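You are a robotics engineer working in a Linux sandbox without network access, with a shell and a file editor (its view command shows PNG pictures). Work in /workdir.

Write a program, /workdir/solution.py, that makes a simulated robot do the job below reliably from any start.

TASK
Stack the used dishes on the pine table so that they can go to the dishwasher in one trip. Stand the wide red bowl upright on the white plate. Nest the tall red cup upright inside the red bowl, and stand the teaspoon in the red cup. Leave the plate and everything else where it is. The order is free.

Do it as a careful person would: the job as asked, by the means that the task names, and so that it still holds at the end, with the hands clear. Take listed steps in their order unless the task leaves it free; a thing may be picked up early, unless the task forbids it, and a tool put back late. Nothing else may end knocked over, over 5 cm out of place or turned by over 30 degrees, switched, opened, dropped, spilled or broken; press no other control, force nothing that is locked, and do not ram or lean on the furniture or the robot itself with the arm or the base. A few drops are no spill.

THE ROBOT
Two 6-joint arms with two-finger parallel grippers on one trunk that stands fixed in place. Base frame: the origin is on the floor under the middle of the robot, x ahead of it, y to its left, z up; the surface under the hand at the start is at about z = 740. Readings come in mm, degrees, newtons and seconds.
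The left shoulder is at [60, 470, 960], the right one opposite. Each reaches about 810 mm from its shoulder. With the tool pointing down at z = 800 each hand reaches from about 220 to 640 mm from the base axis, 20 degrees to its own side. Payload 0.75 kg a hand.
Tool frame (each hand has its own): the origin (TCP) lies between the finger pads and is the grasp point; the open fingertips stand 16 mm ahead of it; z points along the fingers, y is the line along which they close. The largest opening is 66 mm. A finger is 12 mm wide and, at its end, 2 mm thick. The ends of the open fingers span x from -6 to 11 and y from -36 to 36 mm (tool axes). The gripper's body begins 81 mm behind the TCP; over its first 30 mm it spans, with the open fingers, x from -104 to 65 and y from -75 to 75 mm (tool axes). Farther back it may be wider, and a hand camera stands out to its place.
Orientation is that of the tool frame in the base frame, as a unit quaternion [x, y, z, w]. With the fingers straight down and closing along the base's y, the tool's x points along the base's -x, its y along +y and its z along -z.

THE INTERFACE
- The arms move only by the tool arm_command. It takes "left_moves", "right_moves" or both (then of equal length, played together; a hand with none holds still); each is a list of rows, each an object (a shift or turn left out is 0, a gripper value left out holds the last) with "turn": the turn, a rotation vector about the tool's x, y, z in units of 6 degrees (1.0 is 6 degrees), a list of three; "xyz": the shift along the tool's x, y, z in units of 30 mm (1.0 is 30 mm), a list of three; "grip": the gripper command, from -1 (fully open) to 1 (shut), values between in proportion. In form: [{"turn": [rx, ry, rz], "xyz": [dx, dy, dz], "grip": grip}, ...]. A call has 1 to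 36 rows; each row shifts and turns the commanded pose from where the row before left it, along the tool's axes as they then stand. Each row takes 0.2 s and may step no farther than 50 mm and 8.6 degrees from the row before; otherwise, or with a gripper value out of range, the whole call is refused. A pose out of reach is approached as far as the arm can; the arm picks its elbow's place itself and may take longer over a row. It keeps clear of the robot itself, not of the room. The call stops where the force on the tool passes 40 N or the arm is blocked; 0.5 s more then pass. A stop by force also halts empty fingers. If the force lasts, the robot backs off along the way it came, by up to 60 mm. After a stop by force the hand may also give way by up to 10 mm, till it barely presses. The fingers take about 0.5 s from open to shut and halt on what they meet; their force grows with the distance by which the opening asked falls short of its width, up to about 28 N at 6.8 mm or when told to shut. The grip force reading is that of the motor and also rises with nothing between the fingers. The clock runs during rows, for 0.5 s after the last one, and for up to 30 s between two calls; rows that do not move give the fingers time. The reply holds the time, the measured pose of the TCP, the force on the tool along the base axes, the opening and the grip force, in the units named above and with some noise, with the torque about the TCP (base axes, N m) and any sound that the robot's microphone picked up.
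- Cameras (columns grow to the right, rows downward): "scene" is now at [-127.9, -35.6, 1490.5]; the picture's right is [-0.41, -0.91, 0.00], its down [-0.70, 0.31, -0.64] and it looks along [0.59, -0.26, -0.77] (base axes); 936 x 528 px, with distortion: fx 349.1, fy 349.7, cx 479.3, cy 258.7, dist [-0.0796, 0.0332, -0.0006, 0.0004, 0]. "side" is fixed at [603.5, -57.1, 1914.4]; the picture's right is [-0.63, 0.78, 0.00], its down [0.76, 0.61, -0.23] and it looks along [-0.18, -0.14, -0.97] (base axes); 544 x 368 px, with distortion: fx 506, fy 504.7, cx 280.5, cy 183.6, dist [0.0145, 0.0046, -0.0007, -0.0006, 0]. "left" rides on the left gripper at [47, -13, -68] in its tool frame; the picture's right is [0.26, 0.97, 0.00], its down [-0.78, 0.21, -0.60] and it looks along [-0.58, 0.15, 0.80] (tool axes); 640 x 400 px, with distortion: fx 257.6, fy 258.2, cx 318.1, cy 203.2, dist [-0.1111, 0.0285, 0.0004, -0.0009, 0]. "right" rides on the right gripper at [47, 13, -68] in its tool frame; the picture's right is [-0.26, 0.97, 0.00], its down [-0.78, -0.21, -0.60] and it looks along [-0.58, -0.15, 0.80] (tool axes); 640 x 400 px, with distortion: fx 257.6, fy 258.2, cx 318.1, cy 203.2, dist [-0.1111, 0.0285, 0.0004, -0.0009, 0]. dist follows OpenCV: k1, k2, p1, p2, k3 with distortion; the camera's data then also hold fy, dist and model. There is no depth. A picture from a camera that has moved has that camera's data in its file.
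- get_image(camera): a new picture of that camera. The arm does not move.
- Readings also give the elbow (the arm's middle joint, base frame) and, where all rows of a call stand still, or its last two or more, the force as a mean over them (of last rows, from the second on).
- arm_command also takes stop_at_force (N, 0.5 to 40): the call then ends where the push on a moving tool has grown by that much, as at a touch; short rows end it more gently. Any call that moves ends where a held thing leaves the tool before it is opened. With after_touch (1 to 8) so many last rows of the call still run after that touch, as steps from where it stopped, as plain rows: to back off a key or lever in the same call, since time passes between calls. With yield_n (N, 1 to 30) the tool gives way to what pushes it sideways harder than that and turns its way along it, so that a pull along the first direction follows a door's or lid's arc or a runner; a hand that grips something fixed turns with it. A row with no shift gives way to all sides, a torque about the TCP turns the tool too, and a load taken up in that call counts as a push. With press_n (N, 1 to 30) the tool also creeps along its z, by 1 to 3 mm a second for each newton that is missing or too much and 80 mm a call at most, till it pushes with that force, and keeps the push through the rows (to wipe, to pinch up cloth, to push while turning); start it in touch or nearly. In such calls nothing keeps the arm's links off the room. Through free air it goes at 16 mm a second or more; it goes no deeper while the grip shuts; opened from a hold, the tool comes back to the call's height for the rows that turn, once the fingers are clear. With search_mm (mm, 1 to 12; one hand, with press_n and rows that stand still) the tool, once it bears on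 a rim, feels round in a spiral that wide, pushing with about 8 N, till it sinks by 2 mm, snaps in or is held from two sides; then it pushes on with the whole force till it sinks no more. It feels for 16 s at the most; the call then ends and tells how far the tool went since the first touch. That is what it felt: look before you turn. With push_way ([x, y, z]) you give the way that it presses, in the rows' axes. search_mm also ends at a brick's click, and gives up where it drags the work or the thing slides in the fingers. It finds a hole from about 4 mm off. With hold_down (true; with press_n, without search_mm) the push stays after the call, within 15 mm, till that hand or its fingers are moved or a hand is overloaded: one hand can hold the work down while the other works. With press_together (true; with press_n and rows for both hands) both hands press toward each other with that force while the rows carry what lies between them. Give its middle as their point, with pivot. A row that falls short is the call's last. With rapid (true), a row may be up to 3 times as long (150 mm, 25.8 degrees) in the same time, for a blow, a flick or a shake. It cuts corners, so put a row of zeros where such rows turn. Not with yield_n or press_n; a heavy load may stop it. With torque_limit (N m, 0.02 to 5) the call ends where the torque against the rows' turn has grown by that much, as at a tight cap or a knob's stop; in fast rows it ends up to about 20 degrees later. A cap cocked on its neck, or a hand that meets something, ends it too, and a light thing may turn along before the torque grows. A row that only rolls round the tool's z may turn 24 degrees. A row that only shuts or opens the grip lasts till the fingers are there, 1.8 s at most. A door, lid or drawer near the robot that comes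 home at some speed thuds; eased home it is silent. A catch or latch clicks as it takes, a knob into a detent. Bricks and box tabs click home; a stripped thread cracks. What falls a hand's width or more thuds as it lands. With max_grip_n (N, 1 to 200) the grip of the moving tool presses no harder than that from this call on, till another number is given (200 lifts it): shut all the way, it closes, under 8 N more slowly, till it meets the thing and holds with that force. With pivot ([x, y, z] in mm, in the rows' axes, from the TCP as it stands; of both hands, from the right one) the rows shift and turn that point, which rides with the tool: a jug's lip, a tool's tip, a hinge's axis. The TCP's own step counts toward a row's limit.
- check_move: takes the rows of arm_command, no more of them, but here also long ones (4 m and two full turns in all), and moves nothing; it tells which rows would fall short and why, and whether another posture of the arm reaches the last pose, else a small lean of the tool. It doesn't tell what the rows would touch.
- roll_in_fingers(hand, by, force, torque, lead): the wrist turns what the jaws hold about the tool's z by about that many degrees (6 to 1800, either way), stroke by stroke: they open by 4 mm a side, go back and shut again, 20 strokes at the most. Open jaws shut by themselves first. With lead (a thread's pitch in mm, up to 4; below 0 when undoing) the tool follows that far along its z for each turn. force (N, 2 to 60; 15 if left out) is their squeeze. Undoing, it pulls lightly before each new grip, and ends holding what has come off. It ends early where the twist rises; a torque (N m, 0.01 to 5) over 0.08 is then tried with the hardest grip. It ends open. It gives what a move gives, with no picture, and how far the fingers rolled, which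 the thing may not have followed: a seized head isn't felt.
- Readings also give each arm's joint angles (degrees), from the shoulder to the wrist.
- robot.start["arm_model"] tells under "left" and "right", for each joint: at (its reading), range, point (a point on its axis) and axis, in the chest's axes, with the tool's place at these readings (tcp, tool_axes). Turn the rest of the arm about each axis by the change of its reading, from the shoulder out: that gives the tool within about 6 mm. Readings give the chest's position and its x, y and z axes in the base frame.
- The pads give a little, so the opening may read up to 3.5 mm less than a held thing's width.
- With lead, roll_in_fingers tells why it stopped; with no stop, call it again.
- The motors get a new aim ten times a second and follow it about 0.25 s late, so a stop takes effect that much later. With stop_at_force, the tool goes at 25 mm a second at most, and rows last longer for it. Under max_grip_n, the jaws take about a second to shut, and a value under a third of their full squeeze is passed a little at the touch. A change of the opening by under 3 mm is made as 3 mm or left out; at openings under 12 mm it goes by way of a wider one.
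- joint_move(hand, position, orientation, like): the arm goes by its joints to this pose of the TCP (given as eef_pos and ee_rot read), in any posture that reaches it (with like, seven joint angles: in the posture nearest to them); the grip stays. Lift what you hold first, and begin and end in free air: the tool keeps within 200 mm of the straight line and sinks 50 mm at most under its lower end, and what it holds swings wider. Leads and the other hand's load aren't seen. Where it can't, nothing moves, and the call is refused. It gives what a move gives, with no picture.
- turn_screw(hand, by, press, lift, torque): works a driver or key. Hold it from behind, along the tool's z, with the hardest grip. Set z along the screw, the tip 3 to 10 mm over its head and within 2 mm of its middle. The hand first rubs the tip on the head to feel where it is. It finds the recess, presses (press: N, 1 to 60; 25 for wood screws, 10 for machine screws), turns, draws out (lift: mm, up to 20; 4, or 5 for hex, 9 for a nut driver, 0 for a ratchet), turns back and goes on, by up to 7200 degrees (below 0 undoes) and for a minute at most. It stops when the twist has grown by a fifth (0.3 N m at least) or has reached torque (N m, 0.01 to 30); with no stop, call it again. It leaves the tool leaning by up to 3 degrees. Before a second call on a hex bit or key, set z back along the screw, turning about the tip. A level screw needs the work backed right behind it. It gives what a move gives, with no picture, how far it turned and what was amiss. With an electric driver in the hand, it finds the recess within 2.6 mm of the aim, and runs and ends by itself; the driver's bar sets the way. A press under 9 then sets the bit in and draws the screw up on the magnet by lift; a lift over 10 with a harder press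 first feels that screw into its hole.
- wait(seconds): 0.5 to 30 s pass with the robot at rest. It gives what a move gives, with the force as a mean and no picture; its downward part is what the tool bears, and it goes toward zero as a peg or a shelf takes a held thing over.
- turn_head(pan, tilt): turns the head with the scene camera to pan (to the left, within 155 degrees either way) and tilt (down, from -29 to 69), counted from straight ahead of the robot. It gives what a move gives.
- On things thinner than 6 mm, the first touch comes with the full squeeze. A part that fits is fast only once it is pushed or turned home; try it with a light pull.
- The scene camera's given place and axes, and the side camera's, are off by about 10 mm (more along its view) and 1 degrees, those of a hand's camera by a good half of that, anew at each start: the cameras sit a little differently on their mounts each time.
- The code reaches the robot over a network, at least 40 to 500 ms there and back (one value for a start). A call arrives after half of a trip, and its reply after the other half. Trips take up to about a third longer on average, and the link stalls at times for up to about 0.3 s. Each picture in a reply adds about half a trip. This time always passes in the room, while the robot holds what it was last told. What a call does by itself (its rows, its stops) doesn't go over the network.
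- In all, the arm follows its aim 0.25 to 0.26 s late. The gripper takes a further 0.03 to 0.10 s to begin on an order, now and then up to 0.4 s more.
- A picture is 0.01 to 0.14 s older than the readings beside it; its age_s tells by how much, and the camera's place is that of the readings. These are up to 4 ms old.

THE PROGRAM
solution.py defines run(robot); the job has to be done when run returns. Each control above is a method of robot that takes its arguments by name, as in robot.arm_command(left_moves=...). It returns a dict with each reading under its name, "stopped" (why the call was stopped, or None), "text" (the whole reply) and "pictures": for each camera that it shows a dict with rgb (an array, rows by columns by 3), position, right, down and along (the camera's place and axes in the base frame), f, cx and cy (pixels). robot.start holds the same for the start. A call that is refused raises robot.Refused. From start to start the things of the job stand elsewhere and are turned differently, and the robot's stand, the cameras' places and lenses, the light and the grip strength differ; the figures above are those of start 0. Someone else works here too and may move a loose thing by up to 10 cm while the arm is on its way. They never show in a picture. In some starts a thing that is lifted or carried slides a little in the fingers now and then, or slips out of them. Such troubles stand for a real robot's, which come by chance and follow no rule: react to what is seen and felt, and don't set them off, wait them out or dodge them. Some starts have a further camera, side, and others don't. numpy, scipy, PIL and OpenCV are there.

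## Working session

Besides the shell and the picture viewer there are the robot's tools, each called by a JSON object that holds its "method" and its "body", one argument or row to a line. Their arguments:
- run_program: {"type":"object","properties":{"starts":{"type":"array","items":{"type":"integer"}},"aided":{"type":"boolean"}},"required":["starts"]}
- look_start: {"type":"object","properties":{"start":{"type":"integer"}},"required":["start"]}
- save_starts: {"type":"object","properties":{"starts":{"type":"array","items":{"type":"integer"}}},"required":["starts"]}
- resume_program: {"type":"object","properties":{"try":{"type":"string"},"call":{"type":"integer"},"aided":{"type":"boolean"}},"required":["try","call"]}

Start 0 reads:
t: 0.0
left_eef_pos: [396.0, 470.5, 1069.4]
left_ee_rot: [0.001, 1.0, -0.001, -0.005]
left_contact_force: [-0.2, 0.2, -0.1]
left_wrist_torque: [-0.01, -0.03, 0.02]
left_grip_width: 65.9
left_grip_force: 0.0
left_joint angles: [-0.1, -4.0, 0.0, 92.9, 0.1, 91.8, -0.2]
left_elbow: [97.9, 470.1, 1263.0]
right_eef_pos: [421.0, -399.8, 1073.3]
right_ee_rot: [-0.001, 1.0, -0.001, -0.003]
right_contact_force: [-0.4, 0.3, 0.0]
right_wrist_torque: [-0.04, 0.04, -0.01]
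right_grip_width: 65.9
right_grip_force: 0.1
right_joint angles: [11.0, 2.0, 0.0, 85.1, 0.0, 93.4, 10.9]
right_elbow: [128.0, -456.8, 1257.8]
chest position: [-0.0, -0.0, 959.9]
chest axes: [[1.0, 0.0, 0.0], [0.0, 1.0, 0.0], [0.0, 0.0, 1.0]]
head pan, tilt: [-24.2, 50.0]
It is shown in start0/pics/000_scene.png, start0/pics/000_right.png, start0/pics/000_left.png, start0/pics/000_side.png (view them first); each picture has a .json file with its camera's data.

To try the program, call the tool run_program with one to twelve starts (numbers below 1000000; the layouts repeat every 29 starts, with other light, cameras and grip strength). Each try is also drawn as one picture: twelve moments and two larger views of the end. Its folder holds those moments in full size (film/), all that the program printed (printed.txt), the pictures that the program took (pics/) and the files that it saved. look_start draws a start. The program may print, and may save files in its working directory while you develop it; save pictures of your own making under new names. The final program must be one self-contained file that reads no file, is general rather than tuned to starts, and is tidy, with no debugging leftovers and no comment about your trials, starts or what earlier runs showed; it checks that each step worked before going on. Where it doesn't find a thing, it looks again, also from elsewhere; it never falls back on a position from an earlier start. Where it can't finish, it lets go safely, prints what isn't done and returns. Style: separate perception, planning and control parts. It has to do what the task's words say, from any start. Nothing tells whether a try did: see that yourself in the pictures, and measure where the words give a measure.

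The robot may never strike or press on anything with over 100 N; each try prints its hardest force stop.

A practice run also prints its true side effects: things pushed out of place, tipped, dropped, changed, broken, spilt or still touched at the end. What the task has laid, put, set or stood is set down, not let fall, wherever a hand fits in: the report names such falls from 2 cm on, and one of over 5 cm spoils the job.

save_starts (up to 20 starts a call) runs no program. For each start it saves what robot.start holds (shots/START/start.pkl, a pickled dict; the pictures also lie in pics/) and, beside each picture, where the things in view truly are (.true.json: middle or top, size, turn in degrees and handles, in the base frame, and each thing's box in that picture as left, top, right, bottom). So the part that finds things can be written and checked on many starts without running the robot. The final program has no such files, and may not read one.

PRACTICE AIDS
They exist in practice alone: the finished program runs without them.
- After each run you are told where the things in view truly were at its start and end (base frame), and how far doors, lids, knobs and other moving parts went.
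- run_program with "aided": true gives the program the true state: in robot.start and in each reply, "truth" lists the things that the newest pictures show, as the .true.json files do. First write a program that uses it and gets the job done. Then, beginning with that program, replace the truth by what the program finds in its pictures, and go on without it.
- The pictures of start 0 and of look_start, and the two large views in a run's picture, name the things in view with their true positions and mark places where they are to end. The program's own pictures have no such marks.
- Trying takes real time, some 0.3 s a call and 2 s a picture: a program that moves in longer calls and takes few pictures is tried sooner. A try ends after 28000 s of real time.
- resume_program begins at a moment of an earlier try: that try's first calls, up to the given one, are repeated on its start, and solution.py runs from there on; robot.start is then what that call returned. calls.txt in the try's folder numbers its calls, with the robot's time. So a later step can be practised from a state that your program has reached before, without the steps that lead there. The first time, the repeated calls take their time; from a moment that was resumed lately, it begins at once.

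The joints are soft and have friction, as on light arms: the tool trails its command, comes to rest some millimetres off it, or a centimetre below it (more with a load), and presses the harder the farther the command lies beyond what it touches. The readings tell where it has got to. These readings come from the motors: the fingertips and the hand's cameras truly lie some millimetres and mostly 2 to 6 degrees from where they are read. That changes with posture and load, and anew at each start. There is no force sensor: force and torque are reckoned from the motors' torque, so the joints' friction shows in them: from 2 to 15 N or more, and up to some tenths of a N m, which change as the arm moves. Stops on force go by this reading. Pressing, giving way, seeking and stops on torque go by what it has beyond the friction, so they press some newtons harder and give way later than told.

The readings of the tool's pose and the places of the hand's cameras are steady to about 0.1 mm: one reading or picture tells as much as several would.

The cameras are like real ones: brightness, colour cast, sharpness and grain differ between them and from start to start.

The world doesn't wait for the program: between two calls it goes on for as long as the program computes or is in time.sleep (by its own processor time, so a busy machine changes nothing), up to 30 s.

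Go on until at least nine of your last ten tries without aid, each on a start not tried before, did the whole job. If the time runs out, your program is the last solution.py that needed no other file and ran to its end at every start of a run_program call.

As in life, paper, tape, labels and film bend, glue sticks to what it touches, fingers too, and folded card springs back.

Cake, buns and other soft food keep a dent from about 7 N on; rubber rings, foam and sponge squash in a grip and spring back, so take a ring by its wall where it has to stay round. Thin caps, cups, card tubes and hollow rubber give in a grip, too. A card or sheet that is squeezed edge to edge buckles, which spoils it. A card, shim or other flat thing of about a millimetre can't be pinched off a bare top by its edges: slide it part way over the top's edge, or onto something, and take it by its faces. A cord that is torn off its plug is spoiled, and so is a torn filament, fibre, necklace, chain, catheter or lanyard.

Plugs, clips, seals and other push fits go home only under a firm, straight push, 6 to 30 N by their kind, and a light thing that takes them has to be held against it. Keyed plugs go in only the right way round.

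```bash
cd /workdir && ls -laR . | head -50 && for f in start0/pics/*.json; do echo $f; cat $f; echo; done; nproc; free -g; python3 -c "import cv2, scipy, numpy; print(cv2.__version__, scipy.__version__, numpy.__version__)"; pip list 2>/dev/null
```

```text
.:
total 16
drwxr-xr-x  4 agent agent 4096 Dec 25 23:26 .
drwxr-xr-x 22 root  root  4096 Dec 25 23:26 ..
drwxr-xr-x  2 agent agent 4096 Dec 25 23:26 pics
drwxr-xr-x  3 agent agent 4096 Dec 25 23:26 start0

./pics:
total 8
drwxr-xr-x 2 agent agent 4096 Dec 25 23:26 .
drwxr-xr-x 4 agent agent 4096 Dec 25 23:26 ..

./start0:
total 12
drwxr-xr-x 3 agent agent 4096 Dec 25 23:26 .
drwxr-xr-x 4 agent agent 4096 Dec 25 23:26 ..
drwxr-xr-x 2 agent agent 4096 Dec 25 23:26 pics

./start0/pics:
total 1444
drwxr-xr-x 2 agent agent   4096 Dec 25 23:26 .
drwxr-xr-x 3 agent agent   4096 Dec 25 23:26 ..
-rw-r--r-- 1 agent agent    273 Jan  1  1970 000_left.json
-rw-r--r-- 1 agent agent 294830 Jan  1  1970 000_left.png
-rw-r--r-- 1 agent agent    277 Jan  1  1970 000_right.json
-rw-r--r-- 1 agent agent 279595 Jan  1  1970 000_right.png
-rw-r--r-- 1 agent agent    275 Jan  1  1970 000_scene.json
-rw-r--r-- 1 agent agent 604496 Jan  1  1970 000_scene.png
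-rw-r--r-- 1 agent agent    272 Jan  1  1970 000_side.json
-rw-r--r-- 1 agent agent 266665 Jan  1  1970 000_side.png
start0/pics/000_left.json
{"position": [349.1, 457.7, 1137.2], "right": [-0.2549, 0.967, 0.0018], "down": [0.7825, 0.2052, 0.5878], "along": [0.568, 0.1513, -0.8089], "f": 257.6, "cx": 318.1, "cy": 203.2, "fy": 258.2, "dist": [-0.1111, 0.0285, 0.0004, -0.0009, 0], "model": "radial", "age_s": 0.034}
start0/pics/000_right.json
{"position": [373.1, -387.0, 1141.7], "right": [0.2544, 0.9671, -0.0036], "down": [0.7805, -0.2032, 0.5912], "along": [0.571, -0.1532, -0.8064], "f": 257.6, "cx": 318.1, "cy": 203.2, "fy": 258.2, "dist": [-0.1111, 0.0285, 0.0004, -0.0009, 0], "model": "radial", "age_s": 0.022}
start0/pics/000_scene.json
{"position": [-127.9, -35.6, 1490.5], "right": [-0.4102, -0.912, 0.0], "down": [-0.699, 0.3144, -0.6423], "along": [0.5858, -0.2635, -0.7664], "f": 349.1, "cx": 479.3, "cy": 258.7, "fy": 349.7, "dist": [-0.0796, 0.0332, -0.0006, 0.0004, 0], "model": "radial", "age_s": 0.014}
start0/pics/000_side.json
{"position": [603.5, -57.1, 1914.4], "right": [-0.6295, 0.777, 0.0], "down": [0.7562, 0.6126, -0.23], "along": [-0.1787, -0.1448, -0.9732], "f": 506.0, "cx": 280.5, "cy": 183.6, "fy": 504.7, "dist": [0.0145, 0.0046, -0.0007, -0.0006, 0], "model": "radial", "age_s": 0.074}
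2
               total        used        free      shared  buff/cache   available
Mem:               3           0           3           0           0           3
Swap:              0           0           0
4.12.0 1.16.1 2.3.5
```

View /workdir/start0/pics/000_scene.png

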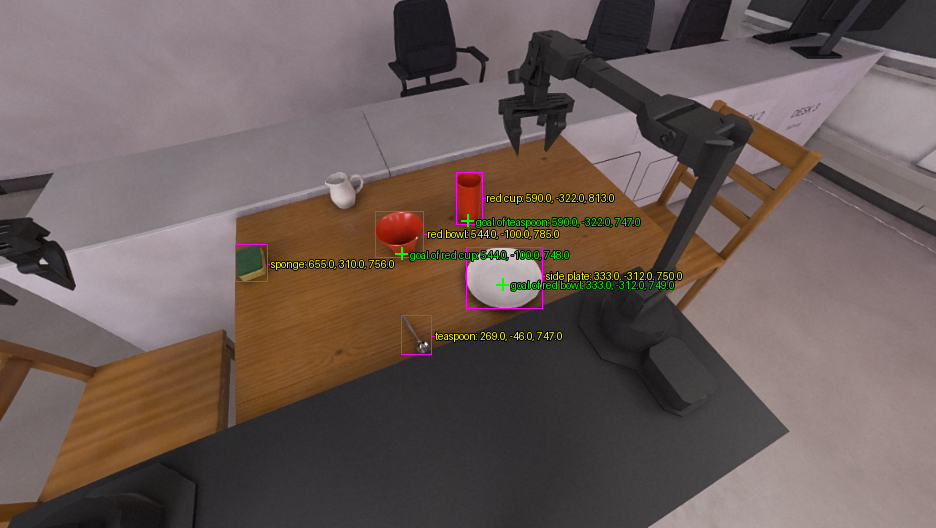

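View /workdir/start0/pics/000_right.png

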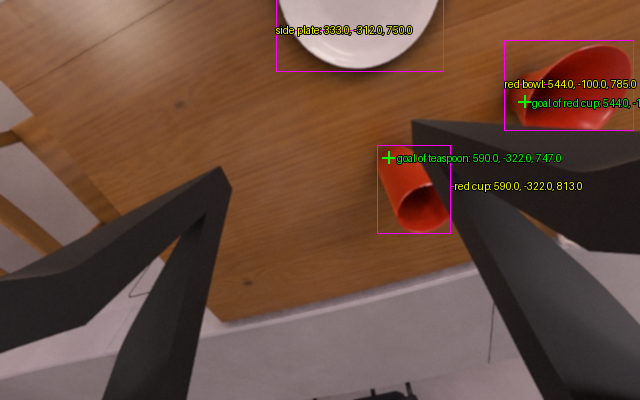

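View /workdir/start0/pics/000_left.png

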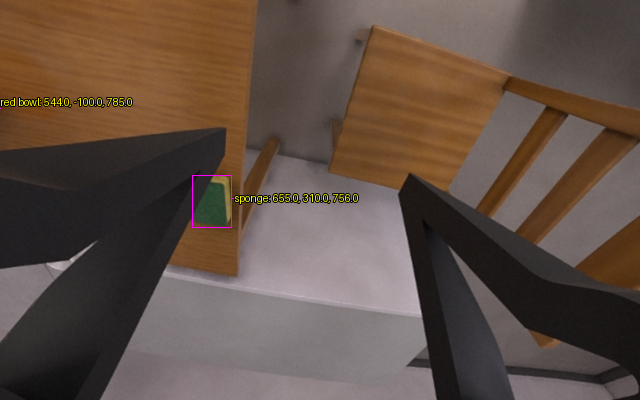

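View /workdir/start0/pics/000_side.png

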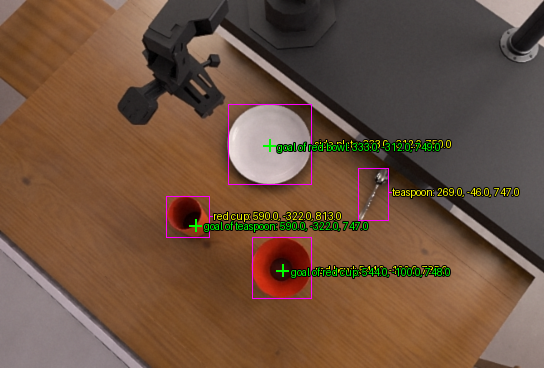

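{"method": "save_starts", "body": {
  "starts": [0,1,2,3,4,5,6,7,8,9,10,11,12,13,14,15,16,17,18,19]
}}

```text
shots/0: start.pkl, pics/000_scene.true.json, pics/000_right.true.json, pics/000_left.true.json, pics/000_side.true.json
shots/1: start.pkl, pics/000_scene.true.json, pics/000_right.true.json, pics/000_left.true.json, pics/000_side.true.json
shots/2: start.pkl, pics/000_scene.true.json, pics/000_right.true.json, pics/000_left.true.json, pics/000_side.true.json
shots/3: start.pkl, pics/000_scene.true.json, pics/000_right.true.json, pics/000_left.true.json, pics/000_side.true.json
shots/4: start.pkl, pics/000_scene.true.json, pics/000_right.true.json, pics/000_left.true.json, pics/000_side.true.json
shots/5: start.pkl, pics/000_scene.true.json, pics/000_right.true.json, pics/000_left.true.json, pics/000_side.true.json
shots/6: start.pkl, pics/000_scene.true.json, pics/000_right.true.json, pics/000_left.true.json, pics/000_side.true.json
shots/7: start.pkl, pics/000_scene.true.json, pics/000_right.true.json, pics/000_left.true.json, pics/000_side.true.json
shots/8: start.pkl, pics/000_scene.true.json, pics/000_right.true.json, pics/000_left.true.json, pics/000_side.true.json
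shots/9: start.pkl, pics/000_scene.true.json, pics/000_right.true.json, pics/000_left.true.json, pics/000_side.true.json
shots/10: start.pkl, pics/000_scene.true.json, pics/000_right.true.json, pics/000_left.true.json, pics/000_side.true.json
shots/11: start.pkl, pics/000_scene.true.json, pics/000_right.true.json, pics/000_left.true.json, pics/000_side.true.json
shots/12: start.pkl, pics/000_scene.true.json, pics/000_right.true.json, pics/000_left.true.json, pics/000_side.true.json
shots/13: start.pkl, pics/000_scene.true.json, pics/000_right.true.json, pics/000_left.true.json, pics/000_side.true.json
shots/14: start.pkl, pics/000_scene.true.json, pics/000_right.true.json, pics/000_left.true.json, pics/000_side.true.json
shots/15: start.pkl, pics/000_scene.true.json, pics/000_right.true.json, pics/000_left.true.json, pics/000_side.true.json
shots/16: start.pkl, pics/000_scene.true.json, pics/000_right.true.json, pics/000_left.true.json, pics/000_side.true.json
shots/17: start.pkl, pics/000_scene.true.json, pics/000_right.true.json, pics/000_left.true.json, pics/000_side.true.json
shots/18: start.pkl, pics/000_scene.true.json, pics/000_right.true.json, pics/000_left.true.json, pics/000_side.true.json
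shots/19: start.pkl, pics/000_scene.true.json, pics/000_right.true.json, pics/000_left.true.json, pics/000_side.true.json
```

```bash
cd /workdir && ls -R shots/0 shots/1; cat shots/0/pics/000_scene.true.json; echo; python3 -c "
import pickle
s=pickle.load(open('shots/0/start.pkl','rb'))
for k,v in s.items():
    if k=='pictures':
        for c,p in v.items():
            print(c,{a:(b.shape if hasattr(b,'shape') and b.ndim==3 else b) for a,b in p.items()})
    else: print(k,repr(v))
"
```

```text
shots/0:
pics
start.pkl

shots/0/pics:
000_left.json
000_left.png
000_left.true.json
000_right.json
000_right.png
000_right.true.json
000_scene.json
000_scene.png
000_scene.true.json
000_side.json
000_side.png
000_side.true.json

shots/1:
pics
start.pkl

shots/1/pics:
000_left.json
000_left.png
000_left.true.json
000_right.json
000_right.png
000_right.true.json
000_scene.json
000_scene.png
000_scene.true.json
000_side.json
000_side.png
000_side.true.json
{"time_s": 0.0, "things": [{"name": "red bowl", "centre": [544.0, -100.0, 785.0], "size": [128.0, 125.0, 89.0], "yaw": -105.0, "tilt": 0, "foot_top_z": [740.0, 829.0], "box": [375, 211, 423, 257]}, {"name": "side plate", "centre": [333.0, -312.0, 750.0], "size": [200.0, 197.0, 20.0], "yaw": -75.0, "tilt": 0, "foot_top_z": [740.0, 760.0], "box": [466, 247, 542, 308]}, {"name": "red cup", "centre": [590.0, -322.0, 813.0], "size": [72.0, 71.0, 146.0], "yaw": -136.0, "tilt": 0, "foot_top_z": [740.0, 886.0], "box": [456, 172, 482, 224]}, {"name": "teaspoon", "centre": [269.0, -46.0, 747.0], "size": [140.0, 29.0, 14.0], "yaw": -169.0, "tilt": 0, "foot_top_z": [740.0, 754.0], "handles": [[288.0, -42.0, 747.0]], "box": [401, 315, 431, 354]}, {"name": "sponge", "centre": [655.0, 310.0, 756.0], "corners": [[612.0, 277.0, 743.0], [702.0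, 283.0, 743.0], [698.0, 343.0, 743.0], [608.0, 337.0, 757.0]], "top_z": 772.0, "box": [235, 244, 267, 281]}]}
stopped None
text 't: 0.0\nleft_eef_pos: [396.0, 470.5, 1069.4]\nleft_ee_rot: [0.001, 1.0, -0.001, -0.005]\nleft_contact_force: [-0.2, 0.2, -0.1]\nleft_wrist_torque: [-0.01, -0.03, 0.02]\nleft_grip_width: 65.9\nleft_grip_force: 0.0\nleft_joint angles: [-0.1, -4.0, 0.0, 92.9, 0.1, 91.8, -0.2]\nleft_elbow: [97.9, 470.1, 1263.0]\nright_eef_pos: [421.0, -399.8, 1073.3]\nright_ee_rot: [-0.001, 1.0, -0.001, -0.003]\nright_contact_force: [-0.4, 0.3, 0.0]\nright_wrist_torque: [-0.04, 0.04, -0.01]\nright_grip_width: 65.9\nright_grip_force: 0.1\nright_joint angles: [11.0, 2.0, 0.0, 85.1, 0.0, 93.4, 10.9]\nright_elbow: [128.0, -456.8, 1257.8]\nchest position: [-0.0, -0.0, 959.9]\nchest axes: [[1.0, 0.0, 0.0], [0.0, 1.0, 0.0], [0.0, 0.0, 1.0]]\nhead pan, tilt: [-24.2, 50.0]'
t 0.0
left_eef_pos [396.0, 470.5, 1069.4]
left_ee_rot [0.001, 1.0, -0.001, -0.005]
left_contact_force [-0.2, 0.2, -0.1]
left_wrist_torque [-0.01, -0.03, 0.02]
left_grip_width 65.9
left_grip_force 0.0
left_joint angles [-0.1, -4.0, 0.0, 92.9, 0.1, 91.8, -0.2]
left_elbow [97.9, 470.1, 1263.0]
right_eef_pos [421.0, -399.8, 1073.3]
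right_ee_rot [-0.001, 1.0, -0.001, -0.003]
right_contact_force [-0.4, 0.3, 0.0]
right_wrist_torque [-0.04, 0.04, -0.01]
right_grip_width 65.9
right_grip_force 0.1
right_joint angles [11.0, 2.0, 0.0, 85.1, 0.0, 93.4, 10.9]
right_elbow [128.0, -456.8, 1257.8]
chest position [-0.0, -0.0, 959.9]
chest axes [[1.0, 0.0, 0.0], [0.0, 1.0, 0.0], [0.0, 0.0, 1.0]]
head pan, tilt [-24.2, 50.0]
scene {'position': array([-127.9,  -35.6, 1490.5]), 'right': array([-0.4102, -0.912 ,  0.    ]), 'down': array([-0.699 ,  0.3144, -0.6423]), 'along': array([ 0.5858, -0.2635, -0.7664]), 'f': 349.1, 'cx': 479.3, 'cy': 258.7, 'fy': 349.7, 'dist': array([-0.0796,  0.0332, -0.0006,  0.0004,  0.    ]), 'model': 'radial', 'age_s': 0.014, 'rgb': (528, 936, 3)}
right {'position': array([ 373.1, -387. , 1141.7]), 'right': array([ 0.2544,  0.9671, -0.0036]), 'down': array([ 0.7805, -0.2032,  0.5912]), 'along': array([ 0.571 , -0.1532, -0.8064]), 'f': 257.6, 'cx': 318.1, 'cy': 203.2, 'fy': 258.2, 'dist': array([-0.1111,  0.0285,  0.0004, -0.0009,  0.    ]), 'model': 'radial', 'age_s': 0.022, 'rgb': (400, 640, 3)}
left {'position': array([ 349.1,  457.7, 1137.2]), 'right': array([-0.2549,  0.967 ,  0.0018]), 'down': array([0.7825, 0.2052, 0.5878]), 'along': array([ 0.568 ,  0.1513, -0.8089]), 'f': 257.6, 'cx': 318.1, 'cy': 203.2, 'fy': 258.2, 'dist': array([-0.1111,  0.0285,  0.0004, -0.0009,  0.    ]), 'model': 'radial', 'age_s': 0.034, 'rgb': (400, 640, 3)}
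side {'position': array([ 603.5,  -57.1, 1914.4]), 'right': array([-0.6295,  0.777 ,  0.    ]), 'down': array([ 0.7562,  0.6126, -0.23  ]), 'along': array([-0.1787, -0.1448, -0.9732]), 'f': 506.0, 'cx': 280.5, 'cy': 183.6, 'fy': 504.7, 'dist': array([ 0.0145,  0.0046, -0.0007, -0.0006,  0.    ]), 'model': 'radial', 'age_s': 0.074, 'rgb': (368, 544, 3)}
arm_model {'left': {'at': [-0.1, -4.04, 0.0, 92.93, 0.06, 91.79, -0.21], 'range': [[-175.0, 175.0], [-104.0, 70.0], [0.0, 0.0], [2.0, 178.0], [-175.0, 175.0], [-105.0, 126.0], [-175.0, 175.0]], 'point': [[60.0, 470.0, -48.0], [60.0, 470.0, 0.0], [60.0, 470.0, 0.0], [98.3, 470.1, 303.5], [298.2, 470.4, 307.3], [398.2, 470.6, 309.3], [397.0, 470.5, 204.5]], 'axis': [[0.0, 0.0, -1.0], [-0.0017, 1.0, 0.0], [0.0, 0.0, 0.0], [-0.0017, 1.0, 0.0], [-0.9998, -0.0017, -0.0194], [-0.0017, 1.0, -0.001], [0.0118, 0.001, 0.9999]], 'slides': [False, False, False, False, False, False, False], 'tcp': [395.9, 470.4, 109.5], 'tool_axes': [[-0.9999, 0.0012, 0.011], [0.0012, 1.0, -0.001], [-0.011, -0.001, -0.9999]]}, 'right': {'at': [11.01, 1.96, 0.0, 85.13, -0.03, 93.4, 10.88], 'range': [[-175.0, 175.0], [-104.0, 70.0], [0.0, 0.0], [2.0, 178.0], [-175.0, 175.0], [-105.0, 126.0], [-175.0, 175.0]], 'point': [[60.0, -470.0, -48.1], [60.0, -470.0, 0.0], [60.0, -470.0, 0.0], [128.5, -456.7, 297.8], [324.5, -418.5, 308.0], [422.6, -399.5, 313.0], [421.7, -399.7, 208.3]], 'axis': [[0.0, 0.0, 1.0], [-0.1909, 0.9816, 0.0], [0.0, 0.0, 0.0], [-0.1909, 0.9816, 0.0], [0.9803, 0.1907, 0.0508], [-0.1909, 0.9816, -0.0006], [-0.0081, -0.0022, -1.0]], 'slides': [False, False, False, False, False, False, False], 'tcp': [421.0, -399.9, 113.3], 'tool_axes': [[-1.0, -0.0014, 0.0073], [-0.0014, 1.0, -0.0022], [-0.0073, -0.0022, -1.0]]}}
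```

{"method": "save_starts", "body": {
  "starts": [20,21,22,23,24,25,26,27,28,29,30,31,32,33,34,35,36,37,38,39]
}}

```text
shots/20: start.pkl, pics/000_scene.true.json, pics/000_right.true.json, pics/000_left.true.json, pics/000_side.true.json
shots/21: start.pkl, pics/000_scene.true.json, pics/000_right.true.json, pics/000_left.true.json, pics/000_side.true.json
shots/22: start.pkl, pics/000_scene.true.json, pics/000_right.true.json, pics/000_left.true.json, pics/000_side.true.json
shots/23: start.pkl, pics/000_scene.true.json, pics/000_right.true.json, pics/000_left.true.json, pics/000_side.true.json
shots/24: start.pkl, pics/000_scene.true.json, pics/000_right.true.json, pics/000_left.true.json, pics/000_side.true.json
shots/25: start.pkl, pics/000_scene.true.json, pics/000_right.true.json, pics/000_left.true.json, pics/000_side.true.json
shots/26: start.pkl, pics/000_scene.true.json, pics/000_right.true.json, pics/000_left.true.json, pics/000_side.true.json
shots/27: start.pkl, pics/000_scene.true.json, pics/000_right.true.json, pics/000_left.true.json, pics/000_side.true.json
shots/28: start.pkl, pics/000_scene.true.json, pics/000_right.true.json, pics/000_left.true.json, pics/000_side.true.json
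shots/29: start.pkl, pics/000_scene.true.json, pics/000_right.true.json, pics/000_left.true.json, pics/000_side.true.json
shots/30: start.pkl, pics/000_scene.true.json, pics/000_right.true.json, pics/000_left.true.json, pics/000_side.true.json
shots/31: start.pkl, pics/000_scene.true.json, pics/000_right.true.json, pics/000_left.true.json, pics/000_side.true.json
shots/32: start.pkl, pics/000_scene.true.json, pics/000_right.true.json, pics/000_left.true.json, pics/000_side.true.json
shots/33: start.pkl, pics/000_scene.true.json, pics/000_right.true.json, pics/000_left.true.json, pics/000_side.true.json
shots/34: start.pkl, pics/000_scene.true.json, pics/000_right.true.json, pics/000_left.true.json, pics/000_side.true.json
shots/35: start.pkl, pics/000_scene.true.json, pics/000_right.true.json, pics/000_left.true.json, pics/000_side.true.json
shots/36: start.pkl, pics/000_scene.true.json, pics/000_right.true.json, pics/000_left.true.json, pics/000_side.true.json
shots/37: start.pkl, pics/000_scene.true.json, pics/000_right.true.json, pics/000_left.true.json, pics/000_side.true.json
shots/38: start.pkl, pics/000_scene.true.json, pics/000_right.true.json, pics/000_left.true.json, pics/000_side.true.json
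shots/39: start.pkl, pics/000_scene.true.json, pics/000_right.true.json, pics/000_left.true.json, pics/000_side.true.json
```

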